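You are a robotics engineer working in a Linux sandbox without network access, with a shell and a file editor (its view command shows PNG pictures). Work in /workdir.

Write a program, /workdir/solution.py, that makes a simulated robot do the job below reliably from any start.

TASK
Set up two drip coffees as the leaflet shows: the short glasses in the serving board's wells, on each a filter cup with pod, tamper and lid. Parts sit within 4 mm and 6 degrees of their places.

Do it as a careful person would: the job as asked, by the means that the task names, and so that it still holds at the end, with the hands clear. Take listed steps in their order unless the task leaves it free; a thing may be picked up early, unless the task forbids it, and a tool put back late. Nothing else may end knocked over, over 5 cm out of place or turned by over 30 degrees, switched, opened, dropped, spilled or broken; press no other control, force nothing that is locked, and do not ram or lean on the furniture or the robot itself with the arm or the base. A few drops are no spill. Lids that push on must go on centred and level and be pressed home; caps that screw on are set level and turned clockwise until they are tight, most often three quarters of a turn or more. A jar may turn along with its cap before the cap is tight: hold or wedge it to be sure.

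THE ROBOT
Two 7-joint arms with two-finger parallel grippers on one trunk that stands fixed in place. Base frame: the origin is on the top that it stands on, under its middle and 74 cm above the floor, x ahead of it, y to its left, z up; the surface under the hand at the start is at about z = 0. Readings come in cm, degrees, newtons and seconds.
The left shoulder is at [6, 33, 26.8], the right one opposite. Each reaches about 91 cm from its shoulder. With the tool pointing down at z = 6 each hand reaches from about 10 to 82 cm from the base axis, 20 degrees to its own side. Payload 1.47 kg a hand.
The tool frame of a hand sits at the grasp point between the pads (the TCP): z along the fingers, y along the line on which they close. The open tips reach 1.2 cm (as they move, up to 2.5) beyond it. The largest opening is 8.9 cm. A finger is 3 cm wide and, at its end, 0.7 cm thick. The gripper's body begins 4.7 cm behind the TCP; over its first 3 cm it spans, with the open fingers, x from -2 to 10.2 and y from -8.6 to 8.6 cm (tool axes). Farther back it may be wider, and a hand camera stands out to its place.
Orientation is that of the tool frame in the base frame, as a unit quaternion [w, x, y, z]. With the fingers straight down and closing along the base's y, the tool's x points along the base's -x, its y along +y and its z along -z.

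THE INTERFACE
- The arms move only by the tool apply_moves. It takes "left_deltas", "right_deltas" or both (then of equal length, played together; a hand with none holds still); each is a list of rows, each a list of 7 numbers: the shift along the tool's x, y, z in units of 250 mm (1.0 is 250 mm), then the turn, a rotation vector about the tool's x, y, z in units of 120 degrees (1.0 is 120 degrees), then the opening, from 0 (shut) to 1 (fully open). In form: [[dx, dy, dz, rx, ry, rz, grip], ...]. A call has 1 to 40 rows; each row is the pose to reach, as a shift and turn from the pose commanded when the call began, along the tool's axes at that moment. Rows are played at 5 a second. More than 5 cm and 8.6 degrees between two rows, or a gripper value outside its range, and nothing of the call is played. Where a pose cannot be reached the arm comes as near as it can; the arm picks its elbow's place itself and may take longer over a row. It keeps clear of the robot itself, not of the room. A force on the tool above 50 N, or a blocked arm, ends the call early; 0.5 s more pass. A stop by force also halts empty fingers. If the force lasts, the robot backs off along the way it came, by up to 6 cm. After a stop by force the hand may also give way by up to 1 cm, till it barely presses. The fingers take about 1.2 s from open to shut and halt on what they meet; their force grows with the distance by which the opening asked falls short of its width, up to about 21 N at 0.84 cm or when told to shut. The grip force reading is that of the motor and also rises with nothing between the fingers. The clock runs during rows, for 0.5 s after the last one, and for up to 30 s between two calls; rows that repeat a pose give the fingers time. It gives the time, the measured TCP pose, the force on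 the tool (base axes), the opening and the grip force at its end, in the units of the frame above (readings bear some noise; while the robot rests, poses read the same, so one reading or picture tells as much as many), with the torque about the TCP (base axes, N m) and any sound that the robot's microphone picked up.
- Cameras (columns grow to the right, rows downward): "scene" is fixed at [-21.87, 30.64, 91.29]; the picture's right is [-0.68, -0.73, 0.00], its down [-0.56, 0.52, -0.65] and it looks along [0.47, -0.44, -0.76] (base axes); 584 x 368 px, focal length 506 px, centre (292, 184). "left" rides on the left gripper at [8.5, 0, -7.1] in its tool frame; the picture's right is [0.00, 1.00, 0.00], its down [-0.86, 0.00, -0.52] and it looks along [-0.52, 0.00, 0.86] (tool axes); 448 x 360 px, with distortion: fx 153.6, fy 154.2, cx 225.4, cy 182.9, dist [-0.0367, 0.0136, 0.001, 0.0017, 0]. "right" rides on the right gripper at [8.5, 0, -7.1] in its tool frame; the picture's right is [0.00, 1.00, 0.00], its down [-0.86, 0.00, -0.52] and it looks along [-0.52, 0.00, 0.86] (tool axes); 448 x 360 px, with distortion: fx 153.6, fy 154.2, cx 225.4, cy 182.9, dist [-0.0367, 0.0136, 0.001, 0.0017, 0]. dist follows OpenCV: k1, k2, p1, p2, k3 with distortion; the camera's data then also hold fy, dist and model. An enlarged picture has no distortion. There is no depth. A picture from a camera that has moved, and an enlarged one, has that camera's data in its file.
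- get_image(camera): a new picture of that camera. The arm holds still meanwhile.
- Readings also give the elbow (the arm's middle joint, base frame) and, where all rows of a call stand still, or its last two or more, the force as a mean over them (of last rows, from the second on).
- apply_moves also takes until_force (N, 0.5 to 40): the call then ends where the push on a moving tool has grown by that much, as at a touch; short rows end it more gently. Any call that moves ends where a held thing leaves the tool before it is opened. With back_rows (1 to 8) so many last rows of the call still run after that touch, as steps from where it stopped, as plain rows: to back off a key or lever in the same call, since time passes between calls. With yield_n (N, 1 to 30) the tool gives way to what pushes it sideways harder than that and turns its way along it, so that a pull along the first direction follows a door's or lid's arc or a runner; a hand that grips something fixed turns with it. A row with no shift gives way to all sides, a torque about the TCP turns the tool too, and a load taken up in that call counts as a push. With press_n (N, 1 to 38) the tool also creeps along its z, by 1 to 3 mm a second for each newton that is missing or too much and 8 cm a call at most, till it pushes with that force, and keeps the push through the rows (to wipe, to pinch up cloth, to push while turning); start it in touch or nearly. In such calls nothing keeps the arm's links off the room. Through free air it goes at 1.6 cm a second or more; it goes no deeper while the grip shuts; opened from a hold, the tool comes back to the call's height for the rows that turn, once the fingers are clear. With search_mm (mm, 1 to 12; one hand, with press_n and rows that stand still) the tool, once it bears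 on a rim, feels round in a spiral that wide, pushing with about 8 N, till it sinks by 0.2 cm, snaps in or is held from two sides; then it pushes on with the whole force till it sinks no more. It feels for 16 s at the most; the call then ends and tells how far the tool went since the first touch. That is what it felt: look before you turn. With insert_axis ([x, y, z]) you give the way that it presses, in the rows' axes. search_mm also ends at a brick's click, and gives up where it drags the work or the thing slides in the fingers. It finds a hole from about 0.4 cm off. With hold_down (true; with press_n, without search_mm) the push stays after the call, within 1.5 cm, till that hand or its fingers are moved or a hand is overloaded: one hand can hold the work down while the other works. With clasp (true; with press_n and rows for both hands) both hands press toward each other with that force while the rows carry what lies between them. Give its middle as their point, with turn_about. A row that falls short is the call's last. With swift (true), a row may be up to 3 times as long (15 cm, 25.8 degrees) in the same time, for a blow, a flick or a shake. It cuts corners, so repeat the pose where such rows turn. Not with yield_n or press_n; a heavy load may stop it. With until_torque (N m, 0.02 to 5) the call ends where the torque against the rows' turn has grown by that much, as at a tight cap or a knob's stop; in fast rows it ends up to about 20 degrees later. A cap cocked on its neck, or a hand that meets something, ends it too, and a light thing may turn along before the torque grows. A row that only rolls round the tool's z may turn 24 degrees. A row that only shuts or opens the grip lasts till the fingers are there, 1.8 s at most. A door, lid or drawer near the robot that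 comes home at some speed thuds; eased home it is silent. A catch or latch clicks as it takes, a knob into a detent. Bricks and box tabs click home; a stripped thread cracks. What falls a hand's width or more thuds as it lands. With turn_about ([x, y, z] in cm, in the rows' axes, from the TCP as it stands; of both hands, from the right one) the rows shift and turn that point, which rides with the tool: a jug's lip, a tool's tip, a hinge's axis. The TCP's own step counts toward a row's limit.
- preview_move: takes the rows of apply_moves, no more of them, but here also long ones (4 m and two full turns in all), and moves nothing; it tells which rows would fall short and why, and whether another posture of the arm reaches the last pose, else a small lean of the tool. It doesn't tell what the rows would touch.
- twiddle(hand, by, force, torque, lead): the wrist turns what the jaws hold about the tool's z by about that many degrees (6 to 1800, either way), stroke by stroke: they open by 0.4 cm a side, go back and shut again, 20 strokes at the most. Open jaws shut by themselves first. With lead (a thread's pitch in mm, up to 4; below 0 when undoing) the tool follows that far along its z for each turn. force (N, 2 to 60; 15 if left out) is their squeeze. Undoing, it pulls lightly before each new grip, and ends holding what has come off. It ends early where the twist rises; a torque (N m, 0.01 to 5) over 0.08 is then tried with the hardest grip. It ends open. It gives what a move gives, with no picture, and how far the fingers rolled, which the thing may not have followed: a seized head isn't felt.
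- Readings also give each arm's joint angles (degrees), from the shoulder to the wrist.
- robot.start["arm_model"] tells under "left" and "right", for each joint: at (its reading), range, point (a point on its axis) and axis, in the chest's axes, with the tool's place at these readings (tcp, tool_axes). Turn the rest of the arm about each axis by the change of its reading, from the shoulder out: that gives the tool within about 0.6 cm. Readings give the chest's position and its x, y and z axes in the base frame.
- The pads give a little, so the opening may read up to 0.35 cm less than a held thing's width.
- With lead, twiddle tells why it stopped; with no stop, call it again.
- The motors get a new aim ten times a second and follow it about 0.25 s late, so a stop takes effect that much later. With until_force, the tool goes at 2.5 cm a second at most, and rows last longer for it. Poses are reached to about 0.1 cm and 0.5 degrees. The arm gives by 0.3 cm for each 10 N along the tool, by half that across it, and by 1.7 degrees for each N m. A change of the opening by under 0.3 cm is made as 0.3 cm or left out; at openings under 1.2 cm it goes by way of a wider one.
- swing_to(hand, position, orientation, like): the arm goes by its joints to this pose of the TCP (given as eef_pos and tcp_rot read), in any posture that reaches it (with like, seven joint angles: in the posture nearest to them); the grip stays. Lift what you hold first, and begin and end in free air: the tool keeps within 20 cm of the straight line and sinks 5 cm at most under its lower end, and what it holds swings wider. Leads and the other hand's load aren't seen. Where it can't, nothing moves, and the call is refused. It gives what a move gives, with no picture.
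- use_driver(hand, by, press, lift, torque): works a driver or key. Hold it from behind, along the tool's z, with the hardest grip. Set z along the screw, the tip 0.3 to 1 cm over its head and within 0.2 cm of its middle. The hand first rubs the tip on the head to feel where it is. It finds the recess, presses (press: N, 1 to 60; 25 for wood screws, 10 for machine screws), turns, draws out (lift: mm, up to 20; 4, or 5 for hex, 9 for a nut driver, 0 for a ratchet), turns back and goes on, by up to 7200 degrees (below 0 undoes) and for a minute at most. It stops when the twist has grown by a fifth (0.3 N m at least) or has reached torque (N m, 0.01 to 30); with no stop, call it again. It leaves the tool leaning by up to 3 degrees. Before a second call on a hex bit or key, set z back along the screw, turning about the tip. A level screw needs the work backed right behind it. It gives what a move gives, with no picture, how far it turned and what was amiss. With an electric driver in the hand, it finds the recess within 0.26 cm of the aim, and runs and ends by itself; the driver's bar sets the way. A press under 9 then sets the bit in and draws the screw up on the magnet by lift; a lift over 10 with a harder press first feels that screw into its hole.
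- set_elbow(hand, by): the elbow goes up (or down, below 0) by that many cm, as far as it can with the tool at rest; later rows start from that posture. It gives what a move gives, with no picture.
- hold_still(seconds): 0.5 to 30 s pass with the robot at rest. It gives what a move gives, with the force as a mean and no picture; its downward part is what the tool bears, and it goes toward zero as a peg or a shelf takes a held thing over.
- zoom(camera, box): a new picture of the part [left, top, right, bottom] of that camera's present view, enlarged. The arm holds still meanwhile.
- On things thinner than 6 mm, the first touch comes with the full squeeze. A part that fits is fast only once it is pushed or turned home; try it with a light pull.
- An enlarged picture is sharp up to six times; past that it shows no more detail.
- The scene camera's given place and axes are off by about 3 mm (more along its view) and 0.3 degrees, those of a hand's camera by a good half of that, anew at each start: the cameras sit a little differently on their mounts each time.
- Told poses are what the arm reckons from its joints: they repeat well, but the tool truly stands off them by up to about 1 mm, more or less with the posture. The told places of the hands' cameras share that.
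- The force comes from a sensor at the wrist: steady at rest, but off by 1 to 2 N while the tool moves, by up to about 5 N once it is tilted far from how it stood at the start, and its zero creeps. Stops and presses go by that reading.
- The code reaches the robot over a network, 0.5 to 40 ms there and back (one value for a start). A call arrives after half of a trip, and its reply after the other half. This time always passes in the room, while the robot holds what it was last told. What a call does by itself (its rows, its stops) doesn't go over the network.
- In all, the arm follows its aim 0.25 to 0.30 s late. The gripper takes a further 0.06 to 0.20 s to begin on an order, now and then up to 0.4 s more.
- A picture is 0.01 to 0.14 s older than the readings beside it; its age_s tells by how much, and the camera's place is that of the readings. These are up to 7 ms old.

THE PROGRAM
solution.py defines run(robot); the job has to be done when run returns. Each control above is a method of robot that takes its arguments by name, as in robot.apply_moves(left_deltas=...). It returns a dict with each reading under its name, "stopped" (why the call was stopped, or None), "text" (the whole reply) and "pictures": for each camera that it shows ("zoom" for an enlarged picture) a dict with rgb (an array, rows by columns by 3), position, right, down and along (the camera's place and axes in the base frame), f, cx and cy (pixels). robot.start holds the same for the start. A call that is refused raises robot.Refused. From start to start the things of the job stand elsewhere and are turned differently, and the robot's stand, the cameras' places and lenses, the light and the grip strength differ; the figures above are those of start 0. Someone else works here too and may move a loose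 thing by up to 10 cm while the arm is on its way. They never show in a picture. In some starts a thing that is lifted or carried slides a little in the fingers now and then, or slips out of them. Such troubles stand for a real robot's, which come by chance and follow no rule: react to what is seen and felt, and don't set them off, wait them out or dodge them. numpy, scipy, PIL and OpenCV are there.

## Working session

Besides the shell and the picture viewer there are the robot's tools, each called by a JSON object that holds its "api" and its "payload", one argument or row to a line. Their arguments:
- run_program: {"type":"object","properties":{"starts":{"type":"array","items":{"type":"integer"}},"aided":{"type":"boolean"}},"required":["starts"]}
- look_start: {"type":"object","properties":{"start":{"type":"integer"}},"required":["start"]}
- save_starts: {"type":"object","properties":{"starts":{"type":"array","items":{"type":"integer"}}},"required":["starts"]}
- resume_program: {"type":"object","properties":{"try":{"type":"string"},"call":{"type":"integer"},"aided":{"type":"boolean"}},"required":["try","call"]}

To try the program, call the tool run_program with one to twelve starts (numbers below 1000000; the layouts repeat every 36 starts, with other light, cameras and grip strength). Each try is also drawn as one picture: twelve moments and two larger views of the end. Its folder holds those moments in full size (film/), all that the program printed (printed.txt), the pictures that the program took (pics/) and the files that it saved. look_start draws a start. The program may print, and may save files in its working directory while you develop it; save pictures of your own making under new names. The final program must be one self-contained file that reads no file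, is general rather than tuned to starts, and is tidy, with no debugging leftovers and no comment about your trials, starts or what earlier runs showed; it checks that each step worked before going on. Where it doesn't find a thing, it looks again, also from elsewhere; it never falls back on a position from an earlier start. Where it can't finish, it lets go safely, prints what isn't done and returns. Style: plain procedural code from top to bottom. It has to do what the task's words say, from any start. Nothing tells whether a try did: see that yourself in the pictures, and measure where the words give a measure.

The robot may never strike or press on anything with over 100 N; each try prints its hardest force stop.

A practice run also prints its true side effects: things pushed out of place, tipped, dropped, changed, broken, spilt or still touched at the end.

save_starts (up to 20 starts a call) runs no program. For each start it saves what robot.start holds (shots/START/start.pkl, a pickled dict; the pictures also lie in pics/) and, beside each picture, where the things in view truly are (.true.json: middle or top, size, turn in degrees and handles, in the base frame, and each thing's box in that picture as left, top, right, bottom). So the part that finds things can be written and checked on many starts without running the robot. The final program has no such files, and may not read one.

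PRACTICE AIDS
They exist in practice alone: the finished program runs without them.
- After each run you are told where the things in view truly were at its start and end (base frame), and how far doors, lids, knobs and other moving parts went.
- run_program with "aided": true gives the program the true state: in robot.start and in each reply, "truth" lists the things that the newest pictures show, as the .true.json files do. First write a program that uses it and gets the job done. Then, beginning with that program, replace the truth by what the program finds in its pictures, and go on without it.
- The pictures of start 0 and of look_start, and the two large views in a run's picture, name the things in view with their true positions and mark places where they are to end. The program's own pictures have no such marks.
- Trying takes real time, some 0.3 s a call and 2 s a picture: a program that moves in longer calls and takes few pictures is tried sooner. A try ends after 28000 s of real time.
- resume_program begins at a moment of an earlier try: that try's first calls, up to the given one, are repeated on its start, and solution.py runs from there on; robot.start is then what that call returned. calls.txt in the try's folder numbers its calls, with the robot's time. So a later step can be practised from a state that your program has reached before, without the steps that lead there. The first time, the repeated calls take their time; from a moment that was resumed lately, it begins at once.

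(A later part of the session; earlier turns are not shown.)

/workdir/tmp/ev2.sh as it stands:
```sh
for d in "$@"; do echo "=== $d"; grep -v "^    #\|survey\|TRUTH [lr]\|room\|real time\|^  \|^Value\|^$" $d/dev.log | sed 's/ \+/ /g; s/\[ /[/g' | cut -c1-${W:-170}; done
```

```bash
cd /workdir && cat dev/p4_see.py
```

```text
# ---------------------------------------------------------------- seeing

# The circular edges (radius, height) by which each thing is known.
RINGS = {
    "well": [(2.72, 0.0)],
    "glass": [(2.98, 7.8), (2.68, 7.8), (2.2, 1.1)],
    "cup": [(2.88, 5.8), (2.68, 5.8), (4.24, 0.9)],
    "pod": [(2.32, 1.25), (2.33, 0.85)],
    "tamper": [(2.4, 0.3)],
    "lid": [(3.12, 0.9)],
}
FINE_RINGS = {
    "well": [],
    "glass": [(2.45, 0.0)],
    "cup": [(2.4, 0.0), (4.22, 0.6)],
    "pod": [(2.07, 1.6), (2.3, 0.3)],
    "tamper": [(2.4, 0.12), (0.56, 2.9)],
    "lid": [(3.1, 0.7), (0.7, 3.0)],
}
# The two ends (radius, height) of the wall that shows against the table; of a glass, that is the inner one.
WALLS = {
    "glass": [(2.2, 0.4), (2.72, 7.5)],
    "cup": [(2.88, 1.5), (2.88, 5.6)],
    "pod": [(2.35, 0.6), (2.35, 1.0)],
    "tamper": [(2.4, 0.0), (2.4, 0.3)],
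    "lid": [(3.1, 0.7), (3.1, 0.9)],
}
# For each part, the usual match of its rings, and the colours on and round it: (colour, radius, height, least share).
LOOKS = {
    "glass": (0.58, [("green", 2.5, 7.8, 0.5), ("clear", 1.3, 1.1, 0.8), ("green", 3.8, 0.0, 0.6)]),
    "cup": (0.56, [("metal", 2.2, 5.8, 0.8), ("metal", 3.6, 0.95, 0.7), ("green", 5.0, 0.0, 0.4)]),
    "pod": (0.72, [("brown", 1.5, 1.6, 0.9), ("green", 3.2, 0.0, 0.5)]),
    "tamper": (0.86, [("metal", 1.8, 0.3, 0.8), ("green", 3.0, 0.0, 0.7)]),
    "lid": (0.85, [("metal", 2.4, 1.0, 0.7), ("dark", 0.35, 2.6, 0.5), ("green", 3.9, 0.0, 0.55)]),
}
DOUBTFUL = 0.75  # a part that matches by no more than this share of the usual may be something else, or may not stand
CAMERA_AT = np.array([8.5, 0.0, -7.1])
CAMERA_AXES = np.array([[0.0, 1.0, 0.0], [-0.856, 0.0, -0.517], [-0.517, 0.0, 0.856]])
TABLE_GRID = np.stack(np.meshgrid(np.arange(-20.0, 130), np.arange(-100.0, 101), [0.0], indexing="ij"), -1)[:, :, 0]


def project(picture, points):
    """The pixels of points in a picture, and whether it shows them above the gripper's body."""
    d = points - picture["position"]
    depth = d @ picture["along"]
    x, y = (d @ picture[side] / np.maximum(depth, 1e-3) for side in ("right", "down"))
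    u, v = picture["cx"] + picture["f"] * x, picture["cy"] + picture["f"] * y
    rows, columns = picture["rgb"].shape[:2]
    return u, v, (depth > 0) & (y < 0.72) & (u >= 0) & (v >= 0) & (u <= columns - 1) & (v <= rows - 1)


def sample(picture, layer, points):
    """A layer's values at the points (0 where they are out of view), and which are in view."""
    u, v, seen = project(picture, points)
    return layer[(v * seen + 0.5).astype(int), (u * seen + 0.5).astype(int)] * seen, seen


def camera_at(hand, tcp, axes):
    """The hand camera's whole view from a tool pose."""
    right, down, along = CAMERA_AXES @ axes.T
    return dict(ARMS[hand]["lens"], position=tcp + axes @ CAMERA_AT, right=right, down=down, along=along)


def hues(rgb):
    """Brightness, green over red and green over blue, the last two as logarithms."""
    red, green, blue = np.moveaxis(np.log(cv2.GaussianBlur(rgb.astype(np.float32), (0, 0), 1) + 3), -1, 0)
    return np.exp(green), green - red, green - blue


def take(robot, hand, box=None):
    """An undistorted picture of a part of the hand's view, with its colours sorted against the table's green."""
    lens = ARMS[hand]["lens"]
    rows, columns = lens["rgb"].shape[:2]
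    box = [0, 0, columns, rows] if box is None else box
    box = np.clip(box, [0, 0, 40, 40], [columns - 40, rows - 40, columns, rows])
    picture = robot.zoom(camera=hand, box=[int(b) for b in box])["pictures"]["zoom"]
    _, a, b = hues(lens["rgb"])
    table = (a > 0.15) & (b > 0.05)
    cast = np.median(a[table]) - 0.35, np.median(b[table]) - 0.22
    light, a, b = hues(picture["rgb"])
    a, b = a - cast[0], b - cast[1]
    green, brown = (a > 0.16) & (b > 0.03) & (light > 25), (a < -0.13) & (light > 12)
    dark = light < 0.42 * np.percentile(light, 99.5)
    return dict(picture, green=green, brown=brown, metal=~green & ~brown, clear=~brown, dark=dark,
                paper=(np.abs(a) < 0.12) & (b < 0.24) & (light > 90))


def take_of(robot, hand, point, size):
    """A picture of a stretch of about this size round a point."""
    view = camera_at(hand, *tool_pose(hand))
    d = point - view["position"]
    depth = max(d @ view["along"], 1.0)
    xy = np.array([d @ view["right"], d @ view["down"]]) / depth
    r2 = min(xy @ xy, 2.0)
    middle = [view["cx"], view["cy"]] + view["f"] * xy * (1 + view["dist"][0] * r2 + view["dist"][1] * r2**2)
    half = view["f"] * size / 2 / depth * np.sqrt(1 + xy**2)
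    return take(robot, hand, [*(middle - half), *(middle + half)])


def climb(score, start, spread, rounds=10, count=400):
    """The best-scoring parameters near the start, by drawing samples ever closer round the best ones."""
    random = np.random.default_rng(0)
    mean, cover = np.array(start, float), np.diag(np.square(spread, dtype=float))
    floor = cover * 1e-5
    for _ in range(rounds):
        tries = random.multivariate_normal(mean, cover, count)
        tries[0] = mean
        best = tries[np.argsort(-score(tries))[:count // 10]]
        mean, cover = best[:count // 40].mean(0), 0.85 * np.cov(best.T) + 0.15 * cover + floor
    return mean, score(mean[None])[0]


def fit_outline(pictures, colour, outline, poses):
    """Finds a flat thing of one colour on the green table, given outline(margin): points just inside and outside it."""

    def score(tries, margin):
        ahead, left = heading(tries[:, 2])[:, None], heading(tries[:, 2] + 90)[:, None]
        base = tries[:, None] * [1, 1, 0]
        total = 0
        for points, sign in zip(outline(margin), (1, -1)):
            world = base + points[:, :1] * ahead + points[:, 1:2] * left + points[:, 2:] * UP
            taken = [sample(p, p[colour].astype(np.int8) - p["green"], world) for p in pictures]
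            total = total + sign * (sum(v for v, _ in taken) / (sum(s for _, s in taken) + 1)).mean(1) / 2
        return total

    rough = np.concatenate([score(batch, 2.0) for batch in np.array_split(poses, len(poses) // 4000 + 1)])
    found = [climb(lambda tries: score(tries, 0.5) + score(tries, 1.5), pose, (1.5, 1.5, 4), 6, 200)
             for pose in poses[np.argsort(-rough)[:3]]]
    (x, y, yaw), value = max(found, key=lambda f: f[1])
    return dict(at=np.array([x, y, 0.0]), yaw=yaw) if value > 0.5 else None


def table_poses(yaws):
    spots = TABLE_GRID[25:115:3, 35:166:3, :2].reshape(-1, 2)
    return np.array([(x, y, yaw) for x, y in spots[on_table(spots)] for yaw in yaws])


def on_table(points, margin=0.0):
    outline = WORLD["table"]
    return np.array([cv2.pointPolygonTest(outline, (float(p[0]), float(p[1])), True) >= margin for p in points])


def leaflet_outline(margin):
    """In the leaflet's frame, whose origin is the middle of its front foot and whose x runs backward."""
    slope = unit(np.array([LEAFLET_RUN, 0, LEAFLET_TOP]))
    half = LEAFLET_HALF_WIDTH
    edge = [np.array([(0, y, 0) + slope * m for y in np.linspace(-half + 3, half - 3, 7)]
                     + [(0, side * (half - m), 0) + slope * s for side in (-1, 1) for s in (3, 8, 14, 21)])
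            for m in (margin, -margin)]
    edge[1][:7, [0, 2]] = -margin, 0
    return edge


def board_outline(margin):
    (a, b), along, across = BOARD_HALF, np.linspace(-0.8, 0.8, 6), (-0.6, 0, 0.6)
    return [np.array([(t * a, side * (b + m), z) for side in (-1, 1) for t in along]
                     + [(side * (a + m), t * b, z) for side in (-1, 1) for t in across])
            for m, z in ((-margin, BOARD_TOP), (margin + 0.4, BOARD_TOP / 2))]


def map_room(pictures):
    """Finds the table's outline, the leaflet, and the wall along the table's edge behind the leaflet."""
    green = np.any([sample(p, p["green"], TABLE_GRID)[0] for p in pictures], 0).astype(np.uint8)
    _, labels, stats, _ = cv2.connectedComponentsWithStats(cv2.morphologyEx(green, cv2.MORPH_OPEN, np.ones((4, 4))))
    cells = TABLE_GRID[(labels == 1 + stats[1:, cv2.CC_STAT_AREA].argmax()) & (green > 0)]
    WORLD["table"] = cv2.convexHull(cells[:, :2].astype(np.float32))
    WORLD["leaflet"] = fit_outline(pictures, "paper", leaflet_outline, table_poses(np.arange(-130.0, 131, 8)))
    if WORLD["leaflet"]:
        yaws = WORLD["leaflet"]["yaw"] + np.arange(-30, 30, 0.5)
        depth = cells @ heading(yaws).T
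        edge = np.percentile(depth, 99.8, axis=0)
        best = (depth > edge - 3).sum(0).argmax()
        WORLD["wall"] = dict(at=heading(yaws[best]) * (edge[best] + 0.5), yaw=yaws[best])


def edge_field(rgb, blur, over_noise=5):
    """Edges as complex numbers: twice their direction, and a size near 1 on the crest of any clear edge."""
    smooth = cv2.GaussianBlur(np.log(rgb.astype(np.float32) + 15), (0, 0), blur)
    gradient = cv2.Sobel(smooth, cv2.CV_32F, 1, 0) + 1j * cv2.Sobel(smooth, cv2.CV_32F, 0, 1)
    power = (np.abs(gradient) ** 2).sum(2)
    crest = cv2.dilate(power, np.ones((2 * int(1.5 * blur + 0.5) + 1,) * 2))
    noise = over_noise * np.percentile(power[power > 0], 40)
    return ((gradient**2).sum(2) / np.sqrt((power + noise) * (crest + noise))).astype(np.complex64)


def plan_view(picture):
    """The picture's edges as a camera looking straight down from the same place would see them."""
    eye = picture["position"]
    rows, columns = picture["rgb"].shape[:2]
    rays = rays_of(picture, np.array([0, columns, 0, columns]), np.array([0, 0, rows, rows]))
    slopes = np.clip(rays[:, :2] / np.maximum(-rays[:, 2:], 0.05), -1.3, 1.3)
    step = max(1 / picture["f"], 0.12 / eye[2])
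    low = slopes.min(0)
    x, y = np.meshgrid(*(np.arange(a, b + 8 * step, step) for a, b in zip(low, slopes.max(0))))
    u, v, seen = project(picture, eye + np.stack([x, y, -np.ones_like(x)], -1))
    source = cv2.GaussianBlur(picture["rgb"], (0, 0), 0.4 * step * picture["f"])
    flat = cv2.remap(source, np.float32(u), np.float32(v), cv2.INTER_LINEAR, borderMode=cv2.BORDER_REPLICATE)
    return dict(field=edge_field(flat, 0.9) * seen, low=low, step=step, eye=eye)


def upright(plan, kind):
    """Places where a part of this kind, standing on the table, matches the edges: (score, base), best first."""
    rings, eye, step, low = RINGS[kind], plan["eye"], plan["step"], plan["low"]
    top, total = eye[2] - rings[0][1], 0
    for radius, z in rings:
        depth = eye[2] - z
        pixels = radius / depth / step
        offsets = np.arange(-int(pixels) - 2, int(pixels) + 3)
        grid = offsets + 1j * offsets[:, None]
        weight = np.maximum(1 - np.abs(np.abs(grid) - pixels), 0)
        kernel = (weight / weight.sum() * np.exp(2j * np.angle(grid))).astype(np.complex64)
        match = sum(cv2.filter2D(np.ascontiguousarray(part(plan["field"])), -1, np.ascontiguousarray(part(kernel)),
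                                 borderType=cv2.BORDER_CONSTANT) for part in (np.real, np.imag))
        scale = top / depth
        aligned = np.column_stack([np.eye(2) * scale, (scale - 1) * low / step])
        match = cv2.warpAffine(match, aligned, match.shape[::-1], flags=cv2.INTER_LINEAR | cv2.WARP_INVERSE_MAP)
        total = total + match / len(rings)
    span = 2 * int(1.5 / top / step) + 1
    row, column = np.nonzero((total >= cv2.dilate(total, np.ones((span, span)))) & (total > 0.15))
    places = eye[:2] + (low + step * np.column_stack([column, row])) * top
    found = [(float(score), np.array([*place, 0.0])) for score, place in zip(total[row, column], places)]
    return sorted(found, key=lambda f: -f[0])[:8]


def share(picture, colour, base, radius, height):
    """How much of a level ring round this place shows the colour."""
    values, seen = sample(picture, picture[colour], circle(base, UP, radius, height, 24)[0])
    return values.sum() / max(seen.sum(), 1)


def sightings(picture):
    """The loose parts that a picture shows standing on the table."""
    plan, found = plan_view(picture), []
    for kind, (usual, probes) in LOOKS.items():
        for score, at in upright(plan, kind):
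            whole = project(picture, circle(at, UP, *RINGS[kind][0], 24)[0])[2].mean() > 0.65
            coloured = all(share(picture, colour, at, r, z) >= least for colour, r, z, least in probes)
            if whole and coloured and score > 0.62 * usual:
                found.append(dict(kind=kind, at=at, axis=UP, score=score / usual))
    return found


def rays_of(picture, u, v):
    return picture["along"] + (np.multiply.outer(u - picture["cx"], picture["right"])
                               + np.multiply.outer(v - picture["cy"], picture["down"])) / picture["f"]


def strangeness(picture):
    """Adds to a picture what belongs to nothing known: edges, sharp and softened, and patches paler than the table."""
    eye, (rows, columns) = picture["position"], picture["rgb"].shape[:2]
    rays = rays_of(picture, *np.meshgrid(np.arange(2, columns, 4), np.arange(2, rows, 4)))
    heights = np.array([0, 0.8, 1.6, BOARD_TOP, 3.5, 4.5, 6, 7.5, 9, 11, 13, 15])[:, None, None, None]
    points = eye + rays * (heights - eye[2]) / np.minimum(rays[..., 2:], -0.01)
    x, y, z = np.abs(in_frame(WORLD["board"], points))
    off_board = np.where(z < BOARD_TOP + 0.1, np.maximum(x - BOARD_HALF[0], y - BOARD_HALF[1]), 50)
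    board, face = (off_board < 0.7).any(0), (off_board[3] < -0.7) & (np.hypot(x[3] - WELL_OFFSET, y[3]) > 3.3)
    feet = np.min([apart(points, foot) for foot in [MAST[0, :3]] + [ARMS[hand]["point"][0] for hand in HANDS]], 0) < 8
    known = ((room_gap(points, {}) < 0.4) | feet).any(0) | ~on_table(points[0].reshape(-1, 3), 1).reshape(board.shape)
    table, free = (cv2.resize(np.float32(~known & mask), (columns, rows)) for mask in (~board, ~board | face))
    light, green, _ = hues(picture["rgb"])
    bare = picture["green"]
    usual_light, usual_green = (np.median(layer[bare]) if bare.any() else 0 for layer in (light, green))
    sharp = edge_field(picture["rgb"], 1.0, 30) * free
    soft = 2 * (cv2.GaussianBlur(sharp.real, (0, 0), 3) + 1j * cv2.GaussianBlur(sharp.imag, (0, 0), 3))
    pale = np.clip((usual_green - green - 0.08) / 0.05, -1, 1) * table * (light > 0.55 * usual_light)
    return dict(picture, soft=soft, sharp=sharp, pale=pale)


def in_sight(kind, base, axis, points, eye):
    """Which of a part's points are not hidden from the eye by the discs that its own rings span."""
    rays, points, axis = eye - points, points - base[..., None, :], axis[..., None, :]
    height, slope = (points * axis).sum(-1), (rays * axis).sum(-1)
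    clear = np.ones(height.shape, bool)
    for radius, z in RINGS[kind] + FINE_RINGS[kind] if kind != "glass" else []:
        way = (z - height) / slope
        clear &= (way < 0.001) | (np.linalg.norm(points + rays * way[..., None] - axis * z, axis=-1) > radius)
    return clear


def outline_match(picture, edges, kind, base, axis):
    """For poses of a part: how well they fit a picture's strange edges and pale patches, and how much shows."""
    seen = project(picture, base + axis * PARTS[kind]["height"] / 2)[2]
    base, axis = base[seen], axis[seen]
    side = unit(np.cross(axis, picture["position"] - base))[:, None]
    radius, height = np.linspace(*WALLS[kind], 6).T[..., None]

    def flanks(margin):
        return np.hstack([base[:, None] + axis[:, None] * height + s * side * (radius + margin) for s in (-1, 1)])

    curves = [circle(base, axis, r, z, 14) for r, z in RINGS[kind] + FINE_RINGS[kind][:1]]
    points, along = np.concatenate(curves + [(flanks(0), axis[:, None].repeat(12, 1))] * (kind in TALL), 2)
    (u, v, _), (u1, v1, _) = project(picture, points), project(picture, points + 0.01 * along)
    found, shown = sample(picture, picture[edges], points)
    clear = in_sight(kind, base, axis, points, picture["position"])
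    fit = -((found * np.exp(-2j * np.arctan2(v1 - v, u1 - u))).real * clear).mean(1) / (0.7 * clear.mean(1) + 0.3)
    core = [circle(base, axis, r - 0.4, z, 4)[0] for r, z in zip(radius, height)]
    inner = np.hstack(core + [flanks(-0.15), flanks(-0.4)])
    outer = np.hstack([flanks(0.15), flanks(0.5)])
    contrast = sample(picture, picture["pale"], inner)[0].mean(1) - sample(picture, picture["pale"], outer)[0].mean(1)
    result = np.zeros((2, len(seen)))
    result[:, seen] = fit + 0.3 * contrast, shown.mean(1)
    return result


def settled(kind, poses):
    """The bases and axes of parts at rest on the table or board, given their middles' x and y, lean and bearing."""
    axis = leaning(poses[:, 2], poses[:, 3])
    base = poses[:, :3] * [1, 1, 0] - axis * PARTS[kind]["height"] / 2
    rims = np.hstack([circle(base, axis, r, z, 24)[0] for r, z in RINGS[kind] + FINE_RINGS[kind] + [(2.0, 0.0)]])
    x, y, z = in_frame(WORLD["board"], rims)
    ground = BOARD_TOP * (np.abs(x) < BOARD_HALF[0]) * (np.abs(y) < BOARD_HALF[1])
    return base + UP * (ground - z).max(1)[:, None], axis


def oddness(pictures, spots):
    """How much that is strange the pictures show at these spots."""
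    odd = [cv2.GaussianBlur(np.abs(p["soft"]) + np.maximum(p["pale"], 0), (0, 0), 1.5 * p["f"] / p["position"][2])
           for p in pictures]
    busy, shown = sum(np.array(sample(picture, layer, spots)) for picture, layer in zip(pictures, odd))
    return busy / (shown + 0.5)


def fallen(pictures, kind, near):
    """The part of this kind, however it lies or leans, that explains what is strange near a spot; else None."""
    lying = TIPPED[kind]["lean"]

    def score(poses, edges):
        rests = settled(kind, poses)
        match, shown = sum(outline_match(picture, edges, kind, *rests) for picture in pictures)
        propped = np.abs(poses[:, 2:3] - [0, lying, 180]).min(1)
        return match / (shown + 0.3) * (1 - 0.02 * np.minimum(propped, 10))

    spots = near + np.stack(np.meshgrid(np.arange(-6, 6, 0.6), np.arange(-6, 6, 0.6), [0.0]), -1).reshape(-1, 3)
    spots = spots[np.argsort(-oddness(pictures, spots))[:200], :2]
    leans = [(0, 1), (18, 6), (36, 10), (lying, 30)] + [(68, 20), (179, 1)] * (kind in TALL)
    poses = np.array([(*spot, lean, 360 * k / count) for spot in spots for lean, count in leans for k in range(count)])
    rough, fits = np.concatenate([score(batch, "soft") for batch in np.array_split(poses, 10)]), []
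    for _ in range(8):
        pose = poses[rough.argmax()]
        rough[(apart(poses[:, :2], pose[:2]) < 2) & (leaning(*poses[:, 2:].T) @ leaning(*pose[2:]) > 0.9)] = -1
        for edges, spread in (("soft", (0.4, 0.4, 4, 10)), ("sharp", (0.2, 0.2, 2, 4))):
            pose, value = climb(lambda tries: score(tries, edges), pose, spread, 6, 120)
        fits.append((value, pose))
    dbg('FALLEN', kind, len(pictures), *[x for f in sorted(fits, key=lambda f: -f[0])[:4] for x in (float(f[0]), f[1].round(1))])
    value, pose = max(fits, key=lambda fit: fit[0])
    (base,), (axis,) = settled(kind, pose[None])
    return dict(kind=kind, at=base, axis=axis, score=DOUBTFUL) if value > TIPPED[kind]["match"] else None


def measure(picture, kind, base, axis, shift, tilt, squash=np.eye(3)):
    """Fits a thing's rings to a picture's edges, given its likely pose and the leeway: base, axis and match."""
    rings = np.array(RINGS[kind] + FINE_RINGS[kind])
    across = circle(np.zeros(3), axis, np.radians(1), 0.0, 4)[0][:2]
    spread = np.array([*np.broadcast_to(shift, 3), tilt, tilt])
    field = edge_field(picture["rgb"], 1.2)
    field = np.dstack([field.real, field.imag])
    offsets = np.arange(-90, 90.1, 0.5)

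    def outline(x):
        direction = unit(axis + x[3:] @ across)
        points, along = np.concatenate([circle(0.0, direction, r, z, 60) for r, z in rings], 1) @ squash
        return np.array([base + x[:3] + points, along])

    def pixels(points):
        u, v, _ = project(picture, points)
        return u + 1j * v

    points = outline(np.zeros(5))[0]
    shown = project(picture, points)[2] & in_sight(kind, base, axis, points, picture["position"])
    if shown.sum() < 30:
        return base, axis, 0.0

    def scorer(x, blur):
        points, along = outline(x)[:, shown]
        at = pixels(points)
        normal = np.exp(1j * np.angle(1j * (pixels(points + 0.01 * along) - at)))
        slopes = np.array([((pixels(outline(x + 0.01 * e)[0, shown]) - at) / normal).real for e in np.eye(5)]) / 0.01
        spots = at[:, None] + normal[:, None] * offsets
        edges = cv2.remap(field, np.float32(spots.real), np.float32(spots.imag), cv2.INTER_LINEAR) @ [1, 1j]
        match = (edges / normal[:, None] ** 2).real
        match = cv2.GaussianBlur(np.maximum(match, 0), (0, 1), 2 * blur).ravel()
        rows = np.arange(len(at)) * len(offsets)

        def score(tries):
            steps = np.clip(2 * ((tries - x) @ slopes - offsets[0]) + 0.5, 0, len(offsets) - 1).astype(int)
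            return match[rows + steps].mean(1) - 0.006 * np.square(tries / spread).sum(1)

        return score

    tries = np.random.default_rng(0).normal(size=(12000, 5)) * spread * 1.2
    rough, fits = scorer(np.zeros(5), 2.0)(tries), []
    for _ in range(6):
        x = tries[rough.argmax()]
        rough[np.linalg.norm((tries - x) / spread, axis=1) < 0.8] = -1
        for blur, reach in ((1.5, 0.3), (0.4, 0.1)):
            x, value = climb(scorer(x, blur), x, spread * reach, 8, 240)
        fits.append((value, x))
    value, x = max(fits, key=lambda fit: fit[0])
    return base + x[:3], unit(axis + x[3:] @ across), value
```

```bash
cd /workdir && cat dev/p6_handle.py
```

```text
# ---------------------------------------------------------------- taking a part and setting it down

YAWS = np.arange(0.0, 360, 7.5)
TILTS = (0, -12, 12, -24, 24, -35, -46, 46, -55, -65, -75, 65, -86, 86, -104, 104, -125, 125)
STANDING_TILTS = (-80, 50)  # held with a tilt beyond these, a part cannot be stood on the table
SIGHTED_TILT = 30  # held with more tilt than this, a part and its goal show too badly for it to be set in
ASIDE = 8.3  # how far a held part stands off its goal for the camera to see that goal
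RELAY_COST = 20.0  # what it counts against a way that the part has to be set down and taken anew


def planned_grip(kind, tilt):
    """An upright part's base and axis in the tool frame, when it is taken with the fingers leaning by tilt."""
    part, axis = PARTS[kind], UP @ tool_axes(0.0, tilt)
    bite = part["bite"] if abs(tilt) < 70 else min(part["bite"], 0.9)
    height = max(part["pinch"], part["floor"] - bite * axis[2] + 1.5 * abs(axis[0]))
    if not STANDING_TILTS[0] < tilt < STANDING_TILTS[1]:
        part, height = TIPPED[kind], TIPPED[kind]["pinch"]
    base = UP * (tip_reach(part["width"]) - bite) - height * axis
    return dict(kind=kind, base=base, axis=axis, width=part["width"], gape=part["gape"])


def all_grips(kind):
    """The ways to hold a part, the plainest first; a tall one that lies on its side can also be held by its ends."""
    grips, length = [planned_grip(kind, tilt) for tilt in TILTS], PARTS[kind]["height"]
    for axis in heading(np.array([90.0, -90.0])) if kind in TALL else []:
        base = UP * (tip_reach(length) + 0.6) - axis * length / 2
        grips.append(dict(kind=kind, base=base, axis=axis, width=length, gape=min(length + 1.8, FULL_OPENING)))
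    return grips


def tilt_of(grip):
    return np.copysign(lean_of(-grip["axis"]), -grip["axis"][0])


def can_stand(grip):
    return STANDING_TILTS[0] < tilt_of(grip) < STANDING_TILTS[1]


def turn_onto(axis, goal):
    """The smallest turn that takes one unit vector to another."""
    k = np.cross(np.eye(3), np.cross(axis, goal))
    return np.eye(3) + k + k @ k / (1 + axis @ goal)


def tips_below(axes, opening):
    """How far the lowest corner of the finger tips lies below the TCP."""
    return np.abs(axes[..., 2, :]) @ [1.5, opening / 2 + 0.7, tip_reach(opening)]


def approach(hand, grip, base, skip, aside=0.0, axis=UP):
    """The best way down to where the gripped part has this base and axis: its cost, first posture and lift.

    A way down to a stack begins aside of it, and is made with the part in the hand.
    """
    part, axes = PARTS[grip["kind"]], turn_onto(UP, axis) @ tool_axes(YAWS) @ turn_onto(grip["axis"], -UP)
    low = base - axes @ grip["base"]
    from_above = (axes[:, 2, 2] < -0.2) & (np.abs(axes[:, 2, 1]) < (0.15 if can_stand(grip) else 0.4))
    usable = from_above & (low[:, 2] > tips_below(axes, grip["width"]) + 0.1 + np.abs(axes[:, 2, 1]))
    if apart(base, ARMS[hand]["point"][0]) > 95 or not usable.any():
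        return np.inf, None, 0.0
    axes, low = axes[usable], low[usable]
    lift = max(tallest() + 1.5 - base[2], part["entry"] + 3.5 if aside else 6.0)
    end = part["entry"] if aside and part["into"] == "cup" else 0
    path = [low + UP * lift + heading(YAWS[usable]) * aside, low + UP * lift, low + UP * end]
    q, cost = rate(hand, path[not aside:], axes, grip["gape"], grip if aside else None, skip)
    cost += 20 * np.abs(axes[:, 2, 1]) + 4 * shunned(hand, q, 25) + 12 * shunned(hand, q, 5)
    return cost.min() + abs(tilt_of(grip)) / 12, q[cost.argmin()], lift


def seat_of(stack, kind):
    return wells()[stack is WORLD["stacks"][1]] + UP * PARTS[kind]["seat"]


def way_in(hand, grip):
    """The best stack for a gripped part, with the way to it: cost, first posture, lift and stack."""
    kind, ways = grip["kind"], [(np.inf, None, 0.0, None)]
    if abs(tilt_of(grip)) <= PARTS[kind]["tilt"] and tilt_of(grip) < SIGHTED_TILT:
        ways += [(*approach(hand, grip, seat_of(stack, kind), stack, ASIDE), stack) for stack in lacking(kind)]
    return min(ways, key=lambda way: way[0])


def best_taker(kind):
    """The hand and grip that are best for setting in a part of this kind, after the cost of doing so."""
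    takers = [(hand, planned_grip(kind, tilt)) for hand in HANDS for tilt in TILTS[:3]]
    return min(((way_in(*taker)[0], *taker) for taker in takers), key=lambda way: way[0])


def choose(kind):
    """Which part to take next and how: the hand, the part, the grip and the posture over it; None with no way."""
    best, choice, by_relay = np.inf, None, best_taker(kind)[0] + RELAY_COST
    for grip in all_grips(kind):
        if best < 3 + abs(tilt_of(grip)) / 6:
            break
        for hand in HANDS:
            ways = [(*approach(hand, grip, part["at"], part, axis=part["axis"]), part)
                    for part in loose(kind)[:len(lacking(kind))]]
            cost, q, _, part = min(ways, key=lambda way: way[0])
            if cost < best:
                cost += min(way_in(hand, grip)[0], by_relay) + (0 if can_stand(grip) else 2 * RELAY_COST)
            if cost < best:
                best, choice = cost, (hand, part, grip, q)
    dbg('choose', kind, best, *((choice[0], choice[1]['at'], int(round(tilt_of(choice[2]))), choice[3].round()) if choice else ()))
    return choice


def inspect(robot, hand, kind, base, axis=UP, shift=0.4, tilt=4.0, squash=np.eye(3)):
    """Takes a close picture of a thing and measures it: its base and axis, or None if it is not there."""
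    radius, height = np.max(RINGS[kind], 0)
    picture = take_of(robot, hand, base + axis * height / 2, 2 * radius + height / 2 + 2 + 3 * np.max(shift))
    found, direction, match = measure(picture, kind, base, axis, shift, tilt, squash)
    SPY.mark(kind, base, axis, found, direction, match)
    return (found, direction) if match > (0.3 if lean_of(axis) < 45 else 0.21) else None


def check_grip(robot, hand):
    """Measures how the part sits in the fingers now; False if it is gone."""
    if not gripping(robot, hand):
        return False
    grip, (tcp, axes) = ARMS[hand]["load"], tool_pose(hand)
    if not can_stand(grip) or tilt_of(grip) > SIGHTED_TILT:  # it is only to be put down again, which goes by feel
        return True
    kind, base, axis = grip["kind"], tcp + axes @ grip["base"], axes @ grip["axis"]
    narrowed = max(1 - READINGS[hand + "_opening"] / SOFT_POD_WIDTH, 0) if kind == "pod" else 0
    squash = np.eye(3) - narrowed * np.outer(axes[:, 1], axes[:, 1])
    seen = (inspect(robot, hand, kind, base, axis, 0.35, 3.5, squash)
            or inspect(robot, hand, kind, base, axis, 0.9, 14.0, squash))
    if not seen:
        return False
    grip["base"] = (seen[0] - tcp) @ axes
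    if PARTS[kind]["height"] * np.linalg.norm(seen[1] - axis) > 0.3:
        grip["axis"] = unit(seen[1] @ axes * [1, 0, 1])
    dbg('   grip', grip['base'], 'tilt', float(tilt_of(grip)))
    return True


def let_go(robot, hand, opening, height):
    ARMS[hand]["load"] = None
    move(robot, hand, opening=opening)
    rise(robot, hand, height)


def room_at(hand, tcp, axes, opening, skip):
    """Whether the empty hand at this nearby pose keeps clear of all but the part or stack to skip."""
    return clearance(hand, solve(hand, posture(hand), tcp, axes[None])[0], opening, None, skip, False)[0] > 0.1


def grasp(robot, hand, grip, base, axes, top):
    """From above a part, goes down round it and closes; with no hold, goes up to the height top and returns False."""
    if not move(robot, hand, base - axes @ grip["base"], axes, step=0.4, feel=5):
        ARMS[hand]["load"] = dict(grip)
        move(robot, hand)
        if gripping(robot, hand):
            return True
    let_go(robot, hand, ARMS[hand]["opening"], top)
    return False


def pick(robot, hand, part, grip, q):
    """Goes to a loose part, makes sure that it is there and at rest, and lifts it."""
    kind, gape = part["kind"], grip["gape"]
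    if ARMS[hand]["opening"] != gape:
        move(robot, hand, opening=gape)
    if not travel(robot, hand, q):
        return False
    WORLD["lost"], (tcp, axes) = part["at"], tool_pose(hand)
    if part["axis"] is UP:
        forget(part)
        record(sightings(take_of(robot, hand, bulk(part)[0], 19)))
        part = next((p for p in loose(kind) if apart(p["at"], part["at"]) < 1.5), None)
    if not part or not room_at(hand, part["at"] - axes @ grip["base"], axes, gape, part):
        return False
    hover = tallest() + 1 + tips_below(axes, gape)
    move(robot, hand, (part["at"] - axes @ grip["base"]) * [1, 1, 0] + UP * hover, axes, step=1.5)
    forget(part)
    seen = inspect(robot, hand, kind, part["at"], part["axis"], tilt=2.0)
    if not seen or apart(seen[0], part["at"]) > 0.8:
        rise(robot, hand, tcp[2])
        return False
    if not grasp(robot, hand, grip, seen[0] * [1, 1, 0] + part["at"] * UP, axes, tcp[2]):
        return False
    rise(robot, hand, tcp[2])
    for surplus in loose(kind)[len(lacking(kind)) - 1:]:
        forget(surplus)
    return True


def held_over(hand, base, axis=UP):
    """The tool pose that gives the held part this base and axis."""
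    grip, axes = ARMS[hand]["load"], tool_pose(hand)[1]
    axes = turn_onto(axes @ grip["axis"], axis) @ axes
    return base - axes @ grip["base"], axes


def lower(robot, hand, base, beyond, axis=UP):
    """Lowers the held part to a place and beyond, until it bears; returns how far short of the place it stopped."""
    tcp, axes = held_over(hand, base, axis)
    move(robot, hand, tcp - UP * beyond, axes, step=0.1, feel=2.5)
    dbg('   lowered, short by', float(tool_pose(hand)[0][2] - tcp[2]), 'off', (tool_pose(hand)[0] - tcp)[:2])
    return tool_pose(hand)[0][2] - tcp[2]


def insert(robot, hand, seat):
    """Lowers the held part into its seat, trying to each side where it hangs on the rim; False if it stays out."""
    kind = ARMS[hand]["load"]["kind"]
    rim = seat + UP * PARTS[kind]["entry"]
    for aside in [np.zeros(3), *0.15 * heading(np.array([0.0, 180, 90, 270]))]:
        if gripping(robot, hand):
            move(robot, hand, *held_over(hand, rim + aside + UP * 0.8), step=1.5)
        if not check_grip(robot, hand):
            break
        move(robot, hand, *held_over(hand, rim + aside + UP * 0.8))
        if kind == "pod":  # the fingers do not fit into the cup beside it, so it is let go just inside the rim
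            short = lower(robot, hand, rim + aside - UP * 0.3, 0.0)
        else:
            short = lower(robot, hand, seat + aside, 0.4)
        if short < (0.27 if kind in ("cup", "pod", "lid") else 0.5):
            return True
        rise(robot, hand, held_over(hand, rim)[0][2] + 0.8)
    return False


def look_into_stack(robot, hand, kind, seat, view):
    """From the viewing pose, measures a part that has been set in: its base and axis, or None if it is not there."""
    move(robot, hand, *view)
    return inspect(robot, hand, kind, seat) or inspect(robot, hand, kind, seat + UP * 0.5, shift=0.8, tilt=12.0)


def has_colours(robot, hand, kind, base):
    """Whether a place in a stack shows this part's own colours; its rings alone could be those of the part below."""
    picture = take_of(robot, hand, base + UP * PARTS[kind]["height"] / 2, 14)
    return all(share(picture, colour, base, radius, height) >= 0.8 * least
               for colour, radius, height, least in LOOKS[kind][1] if colour != "green")


def centre(robot, hand, stack, grip, axes, view, seen, goal, leeway):
    """Shifts a part within its seat until it is seen to be level and near the goal; returns how it was last seen."""
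    kind, top = grip["kind"], view[0][2]
    part = PARTS[kind]
    for slack in (0.0, 0.03, 0.06, 0.09):
        if not seen or max(apart(seen[0], goal) - leeway, lean_of(seen[1]) - 4) < slack:
            break
        base = seen[0] + (seen[1] - UP) * part["pinch"]
        low = base - axes @ grip["base"]
        if not room_at(hand, low, axes, part["release"], stack):
            break
        dbg('NUDGE', kind, (seen[0] - goal)[:2], 'leeway', float(leeway), 'lean', float(lean_of(seen[1])))
        move(robot, hand, low * [1, 1, 0] + UP * top, axes, part["release"])
        if grasp(robot, hand, grip, base, axes, top):
            rise(robot, hand, tool_pose(hand)[0][2] + 0.3)
            if check_grip(robot, hand):
                move(robot, hand, *held_over(hand, goal * [1, 1, 0] + UP * (max(base[2], goal[2]) + 0.3)))
                lower(robot, hand, goal, 0.4)
            let_go(robot, hand, part["release"], top)
        seen = look_into_stack(robot, hand, kind, goal, view)
    return seen


def set_in(robot, hand, stack, q, lift):
    """Sets the held part in its stack and sees to it that it sits right; False if it has not gone in."""
    kind = ARMS[hand]["load"]["kind"]
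    part, seat = PARTS[kind], seat_of(stack, kind)
    under = seat * [1, 1, 0] + UP * (BOARD_TOP if kind == "glass" else PARTS[part["into"]]["seat"])
    if not (travel(robot, hand, q) and gripping(robot, hand)):
        return False
    holder = (inspect(robot, hand, part["into"], under, tilt=1.0)
              or inspect(robot, hand, part["into"], under, shift=(1, 1, 0.3), tilt=1.0))
    if not holder:
        ARMS[hand]["shunned"].append(q)
        find_board(robot)
        return False
    view, seat = tool_pose(hand), seat + holder[0] - under - stack["offset"]
    goal = seat + stack["offset"] / 2  # midway between the well's axis and that of the holder
    move(robot, hand, *held_over(hand, goal + UP * lift))
    top = tool_pose(hand)[0][2]
    seated, held = insert(robot, hand, goal), gripping(robot, hand)
    if held and not seated:
        rise(robot, hand, top)
        return False
    grip, axes = ARMS[hand]["load"], tool_pose(hand)[1]
    let_go(robot, hand, part["release"], top)
    seen = look_into_stack(robot, hand, kind, goal, view)
    if seen and not held and not has_colours(robot, hand, kind, seen[0]):
        return False
    if kind != "pod":
        seen = centre(robot, hand, stack, grip, axes, view, seen, goal, 0.16)
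    if not seen:
        return False
    offset = (seen[0] - seat) * [1, 1, 0]
    if kind in ("glass", "cup"):
        stack["offset"] = offset
    if kind == "pod":  # it lies out of the fingers' reach, so the cup is shifted to bring both near the well's axis
        span, cup_grip = offset - stack["offset"], planned_grip("cup", tilt_of(grip))
        cup_grip["base"][1] = grip["base"][1]
        cup_goal, leeway = holder[0] - stack["offset"] - span / 2, 0.26 - min(np.linalg.norm(span), 0.34) / 2
        cup = centre(robot, hand, stack, cup_grip, axes, view, holder, cup_goal, leeway)
        if cup:
            stack["offset"] = (cup[0] - seat) * [1, 1, 0]
            offset = stack["offset"] + span
    dbg('PLACED', kind, 'rel', offset - stack['offset'], 'abs', offset[:2], 'lean', float(lean_of(seen[1])))
    off, lean = np.linalg.norm(offset), lean_of(seen[1])
    if off > 0.4 or lean > 6:
        print(f"Not done well: a {kind} sits {off:.1f} cm off its place and leans by {lean:.0f} degrees.")
    stack["parts"].append(kind)
    return True


def ways_to_rest(hand, grip, spot):
    """The poses (base, axis) in which a held part can be let go at a spot, each with the loose part that it then is.

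    If it cannot be stood up from this grip, a tall part is laid on its side, and a flat one is leant on its rim, from
    where it settles on its underside.
    """
    kind, outward = grip["kind"], bearing(spot - ARMS[hand]["point"][0])
    standing = dict(kind=kind, at=spot, axis=UP, score=1.5)
    if can_stand(grip):
        return [(spot, UP, standing)]
    leans = [TIPPED[kind]["lean"]] if kind in TALL else [40, 52, 64]
    poses = np.array([(*spot[:2], lean, outward + turn) for lean in leans for turn in (50, -50, 130, -130)])
    return [(base, axis, dict(kind=kind, at=base, axis=axis, score=DOUBTFUL) if kind in TALL else standing)
            for base, axis in zip(*settled(kind, poses))]


def set_down(robot, hand, onward=True):
    """Sets the held part on a free spot of the table; with onward, on one from which a hand can take it further."""
    grip, tcp = ARMS[hand]["load"], tool_pose(hand)[0]
    kind, spots, stands = grip["kind"], table_spots(), can_stand(grip)
    taker, next_grip = (hand, planned_grip(kind, -75)) if kind in TALL and not stands else best_taker(kind)[1:]
    free = room_gap(spots + UP, grip) - PARTS[kind]["radius"]
    awkward = apart(spots, tcp) / 8 + 3 * np.maximum(9 - free, 0)
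    for h, radius in [(hand, 46 + abs(tilt_of(grip)) / 2 * stands)] + [(taker, 46)] * onward:
        awkward += np.maximum(np.abs(apart(spots, ARMS[h]["point"][0]) - radius) - 9, 0)
    usable = np.flatnonzero((free > 2.5) & on_table(spots, 8) & (apart(spots, np.zeros(3)) > 18))
    ways = []
    for spot in spots[usable[np.argsort(awkward[usable])[:30]]]:
        for base, axis, part in ways_to_rest(hand, grip, spot):
            cost, q, _ = approach(hand, grip, base, grip, axis=axis)
            if onward and np.isfinite(cost):
                cost += approach(taker, next_grip, part["at"], grip, axis=part["axis"])[0]
            ways.append((cost, q, base, axis, part))
        if min(way[0] for way in ways) < 2.5 + (abs(tilt_of(grip)) + abs(tilt_of(next_grip)) * onward) / 12:
            break
    for cost, q, base, axis, part in sorted(ways, key=lambda way: way[0])[:3]:
        if np.isfinite(cost) and gripping(robot, hand) and travel(robot, hand, q):
            top = tool_pose(hand)[0][2]
            dbg('RELAY', base, axis, cost)
            move(robot, hand, *held_over(hand, base + UP * 1.5, axis), step=1.5)
            check_grip(robot, hand)
            lower(robot, hand, base, 0.9, axis)
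            let_go(robot, hand, grip["gape"], top)
            record([part])
            return True
    return False


def empty_hand(robot, hand):
    """Frees a hand whose part is gone or can go nowhere: whatever it still holds is put on the table."""
    if gripping(robot, hand) and set_down(robot, hand, onward=False):
        return
    WORLD["lost"] = tool_pose(hand)[0]
    dbg('LOST', WORLD['lost'], gripping(robot, hand))
    SPY.dump(robot, hand)
    if gripping(robot, hand):
        lower(robot, hand, WORLD["lost"] * [1, 1, 0], 0.9)
    let_go(robot, hand, ARMS[hand]["opening"], WORLD["lost"][2])


def deliver(robot, hand):
    """Takes the held part to a stack, or else to a spot on the way there; the hand is empty afterward."""
    kind = ARMS[hand]["load"]["kind"]
    for _ in range(5):
        if not check_grip(robot, hand):
            break
        cost, q, lift, stack = way_in(hand, ARMS[hand]["load"])
        direct = cost < RELAY_COST or cost < best_taker(kind)[0] + RELAY_COST
        if set_in(robot, hand, stack, q, lift) if direct else set_down(robot, hand):
            return
    empty_hand(robot, hand)


# ---------------------------------------------------------------- the job


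def do_step(robot, kind):
    """Gives both stacks their part of this kind; False if that fails."""
    for _ in range(12):
        choice = not missing([kind]) and choose(kind)
        if not choice:
            search(robot, [kind])
            choice = loose(kind) and choose(kind)
        if not choice:
            break
        hand, _, _, q = choice
        if pick(robot, *choice):
            deliver(robot, hand)
        else:
            ARMS[hand]["shunned"].append(q)
        if not lacking(kind):
            return True
    return False


def make_coffees(robot):
    if not look_around(robot) or not (WORLD["board"] or find_board(robot)):
        print("The leaflet or the board was not found.")
        return
    search(robot, STEPS)
    for kind in STEPS:
        if not do_step(robot, kind):
            break
    for hand in HANDS:
        park(robot, hand)


def run(robot):
    note(robot.start)
    load_arms(robot.start)
    WORLD.update(table=None, wall=None, leaflet=None, board=None, lost=None, loose=[],
                 stacks=[dict(parts=[], offset=np.zeros(3)) for _ in range(2)])
    try:
        make_coffees(robot)
    except robot.Refused as refusal:
        print(f"The robot refused a call: {refusal}")
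        for hand in HANDS:
            if ARMS[hand]["load"]:
                empty_hand(robot, hand)
    undone = [f"{len(lacking(kind))} x {kind}" for kind in STEPS if lacking(kind)]
    print("Not set in: " + ", ".join(undone) if undone else "All parts of both coffees are set in.")
    SPY.judge(robot)
```

```bash
cd /workdir && for s in 62 63 64 65 66; do W=150 bash tmp/ev2.sh runs/028_start$s | grep -E "===|DROP|LOST|TRUTH|ODD|FALLEN|RELAY|choose (tamper|lid)|PLACED (tamper|lid)|END|NUDGE"; done
```

```text
=== runs/028_start62
[96.0] NUDGE glass [-0.21 -0.02] leeway 0.16 lean 0.58
[111.0] NUDGE glass [-0.21 -0.16] leeway 0.16 lean 0.68
[246.0] choose tamper 0.03 right [53.35 -23. 0. ] 0 [12. 13. 0. 124. 0. 44. -3.]
[264.4] DROP tamper 90.56 [55.66 -28.61 15.16]
[271.3] LOST [53.32 -23.02 10.19] False
[271.3] TRUTH scene [('tamper', [58.0, -26.7, 1.5], 0)]
[282.4] choose tamper 0.01 right [58. -26.94 0. ] 0 [7. 19. 0. 114. 0. 47. -1.]
[316.7] PLACED tamper rel [-0.02 0.01 0. ] abs [-0.06 0.03] lean 0.89
[316.7] choose tamper 22.57 left [9.78 20.39 0. ] 24 [74. -37. 0. 170. -0. 71. -1.]
[339.9] RELAY [44. -28. 0.] [0. 0. 1.] 3.41
[348.9] choose tamper 0.02 right [44. -28. 0.] 0 [7. -4. 0. 145. 0. 39. -0.]
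[383.2] PLACED tamper rel [-0.04 -0.02 0. ] abs [-0.02 0.09] lean 2.36
[383.2] choose lid 0.02 right [17.58 -3.49 0. ] 0 [69. -17. 0. 158. 0. 40. 1.]
[399.1] DROP lid -95.57 [16.67 -1.56 16.32]
[406.4] LOST [17.42 -3.65 10.19] False
[406.4] TRUTH scene [('lid', [15.4, -1.5, 1.5], 0)]
[422.2] choose lid 0.05 left [44.42 5.06 0. ] 0 [36. 11. 0. 126. -0. 43. -1.]
[450.1] PLACED lid rel [0.05 0. 0. ] abs [0.06 0.12] lean 3.92
[450.1] choose lid 0.29 left [15.26 -1.74 0. ] 0 [75. -9. 0. 150. -0. 39. 30.]
[473.4] PLACED lid rel [0.09 0. 0. ] abs [0.05 0.02] lean 3.57
[477.7] END [('cup', [35.0, -9.8, 11.4], 2), ('lid', [35.0, -9.9, 15.2], 2), ('glass', [35.1, -9.7, 5.2], 2), ('pod', [35.0, -9.8, 10.1], 2)]
=== runs/028_start63
[134.1] LOST [12.47 -6.72 12.65] False
[134.1] TRUTH scene [('cup', [13.0, -5.5, 2.9], 0), ('pod', [15.1, 6.9, 0.8], 0)]
[202.8] NUDGE cup [0.16 -0.09] leeway 0.10 lean 0.14
[248.1] choose tamper 0.02 right [65.68 -28.67 0. ] 0 [4. 32. -0. 94. 0. 54. -3.]
[267.0] DROP tamper 96.18 [65.7 -27.57 17.25]
[274.2] LOST [65.65 -28.72 10.36] False
[274.2] TRUTH scene [('tamper', [67.3, -28.8, 1.5], 0)]
[280.4] choose tamper 0.02 right [30.37 -4.93 0. ] 0 [49. -6. -0. 147. -0. 39. -3.]
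[310.5] NUDGE tamper [0.16 -0.06] leeway 0.16 lean 1.09
[324.3] PLACED tamper rel [-0.02 -0.09 0. ] abs [-0.05 -0.06] lean 1.02
[324.3] choose tamper 0.03 right [67.46 -28.81 0. ] 0 [4. 35. -0. 89. 0. 56. -4.]
[355.3] PLACED tamper rel [0.03 0.09 0. ] abs [0.03 0.01] lean 0.88
[355.3] choose lid 0.02 right [60.92 -50.16 0. ] 0 [-17. 28. -0. 101. 0. 51. -2.]
[372.3] DROP lid 103.13 [61.71 -50.17 15.19]
[379.7] LOST [61.03 -50.24 10.08] False
[379.7] TRUTH scene [('lid', [65.1, -50.1, 1.5], 0)]
[386.5] choose lid 0.01 right [65.14 -50.14 0. ] 0 [-16. 35. -0. 89. 0. 56. -1.]
[412.2] PLACED lid rel [0.02 0.05 0. ] abs [-0. 0.08] lean 2.84
[412.2] choose lid 0.16 right [50.23 -39.11 0. ] 0 [-8. 6. -0. 132. 0. 42. -23.]
[436.9] PLACED lid rel [0.07 0.05 0. ] abs [0.07 -0.03] lean 2.32
[440.2] END []
=== runs/028_start64
[197.9] NUDGE cup [0.23 -0.07] leeway 0.13 lean 0.54
[241.4] choose tamper 0.03 right [22.45 3.6 0. ] 0 [66. -1. -0. 141. -0. 40. -2.]
[259.3] DROP tamper -95.20 [23.28 1.23 16.5 ]
[266.3] LOST [21.88 3.47 10.2 ] False
[266.3] TRUTH scene [('pod', [27.6, -7.8, 10.0], 0)]
[273.5] choose tamper 11.37 left [16.91 -21.37 0. ] 12 [77. 19. -0. 118. 13. 34. 134.]
[316.0] PLACED tamper rel [-0. 0.07 0. ] abs [-0.04 0.02] lean 0.73
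[316.0] choose tamper 22.04 left [17.38 24.54 0. ] 24 [37. -34. 0. 168. -0. 70. -0.]
[332.7] RELAY [56. 24. 0.] [0. 0. 1.] 2.65
[341.6] choose tamper 0.04 left [56. 24. 0.] 0 [10. 17. 0. 118. -0. 45. 3.]
[353.2] LOST [39.44 8.45 17.9 ] False
[353.2] TRUTH scene [('tamper', [43.1, 11.8, 1.5], 0), ('lid', [41.1, -3.9, 1.5], 0)]
[365.0] choose tamper 0.07 right [43.1 11.7 0. ] 0 [50. 29. -0. 99. -0. 52. -2.]
[394.5] PLACED tamper rel [-0. 0.03 0. ] abs [0.06 -0.01] lean 0.87
[394.5] choose lid 0.03 left [41.07 -4.07 0. ] 0 [47. 17. 0. 118. -0. 46. 2.]
[417.5] DROP lid 98.09 [40.54 -3.65 15.43]
[424.7] LOST [41.14 -3.9 10.05] False
[424.7] TRUTH scene [('lid', [39.3, -6.3, 1.5], 0), ('cup', [27.7, -7.8, 11.3], 0)]
[437.0] choose lid 0.03 right [39.23 -6.38 0. ] 0 [39. 3. -0. 136. -0. 41. 1.]
[462.8] PLACED lid rel [0.02 0.06 0. ] abs [-0.02 0.02] lean 2.83
[462.8] choose lid 0.04 left [43.06 -20.74 0. ] 0 [55. 43. 0. 75. 0. 61. 3.]
[491.6] PLACED lid rel [-0.05 0.02 0. ] abs [0.01 -0.02] lean 1.07
[496.8] END []
=== runs/028_start65
[233.3] choose tamper 0.02 right [30.52 0.17 0. ] 0 [54. 1. -0. 139. -0. 40. 1.]
[258.6] DROP tamper -96.18 [31. -0.5 16.33]
[265.6] LOST [30.47 0.11 10.13] False
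[265.6] TRUTH scene [('tamper', [26.5, -2.3, 1.5], 0)]
[277.9] choose tamper 0.02 right [57.52 -20.37 0. ] 0 [14. 20. 0. 113. 0. 47. -1.]
[313.0] PLACED tamper rel [-0.02 0.01 0. ] abs [0.02 0.03] lean 0.72
[313.0] choose tamper 0.04 left [26.8 -2.28 0. ] 0 [59. 0. -0. 140. 0. 40. -1.]
[348.7] PLACED tamper rel [-0.04 -0.01 0. ] abs [-0.03 0.08] lean 0.66
[348.7] choose lid 0.05 left [39.07 -15.83 0. ] 0 [56. 30. 0. 97. 0. 53. 3.]
[366.4] DROP lid 97.79 [40.82 -11.93 16.61]
[374.4] LOST [38.98 -15.81 10.15] False
[374.4] TRUTH scene [('lid', [44.0, -13.6, 1.5], 0)]
[380.7] choose lid 0.69 right [72.46 -6.63 0. ] 0 [22. 65. 0. 37. -0. 78. -1.]
[414.6] PLACED lid rel [0.04 0.07 0. ] abs [0.07 0.09] lean 1.26
[414.6] choose lid 3.25 left [44.25 -13.52 0. ] 0 [51. 33. 0. 93. 0. 54. -24.]
[447.6] PLACED lid rel [-0.01 -0.12 0. ] abs [0. -0.03] lean 2.86
[451.7] END []
=== runs/028_start66
[195.5] NUDGE cup [0.12 -0.11] leeway 0.13 lean 1.28
[237.5] choose tamper 0.03 left [47.09 5.25 0. ] 0 [34. 15. -0. 121. -0. 45. -3.]
[252.7] DROP tamper 91.12 [43.92 6.47 17.06]
[259.6] LOST [47.4 5.35 10.16] False
[259.6] TRUTH scene [('tamper', [45.9, 5.8, 1.5], 0)]
[266.0] choose tamper 0.02 right [46.03 6.09 0. ] 0 [44. 25. -0. 105. -0. 50. -1.]
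[302.0] PLACED tamper rel [0.07 -0.05 0. ] abs [0.09 0.11] lean 1.11
[302.0] choose tamper 22.15 right [80.84 -7.24 0. ] -24 [18. 57. 0. 60. 2. 39. -5.]
[320.0] RELAY [32. 8. 0.] [0. 0. 1.] 2.70
[328.2] choose tamper 0.03 left [32. 8. 0.] 0 [44. -9. -0. 149. 0. 39. -1.]
[359.6] PLACED tamper rel [-0.01 0.03 0. ] abs [0.05 0.06] lean 0.98
[359.6] choose lid 0.02 left [64.99 6.12 0. ] 0 [25. 42. 0. 77. -0. 61. 2.]
[375.5] DROP lid 95.36 [65.46 6.92 17.16]
[382.6] LOST [65.2 6.4 10.19] False
[382.6] TRUTH scene [('lid', [69.8, 6.4, 1.5], 0)]
[388.7] choose lid 0.01 left [69.93 6.6 0. ] 0 [22. 54. 0. 57. -0. 69. -0.]
[415.2] PLACED lid rel [0.01 -0.08 0. ] abs [0.03 0.09] lean 2.70
[415.2] choose lid 0.05 right [23.15 19.35 0. ] 0 [72. 24. -0. 107. -0. 49. -3.]
[447.6] PLACED lid rel [0.02 0.03 0. ] abs [0.08 0.05] lean 3.04
[451.7] END []
```

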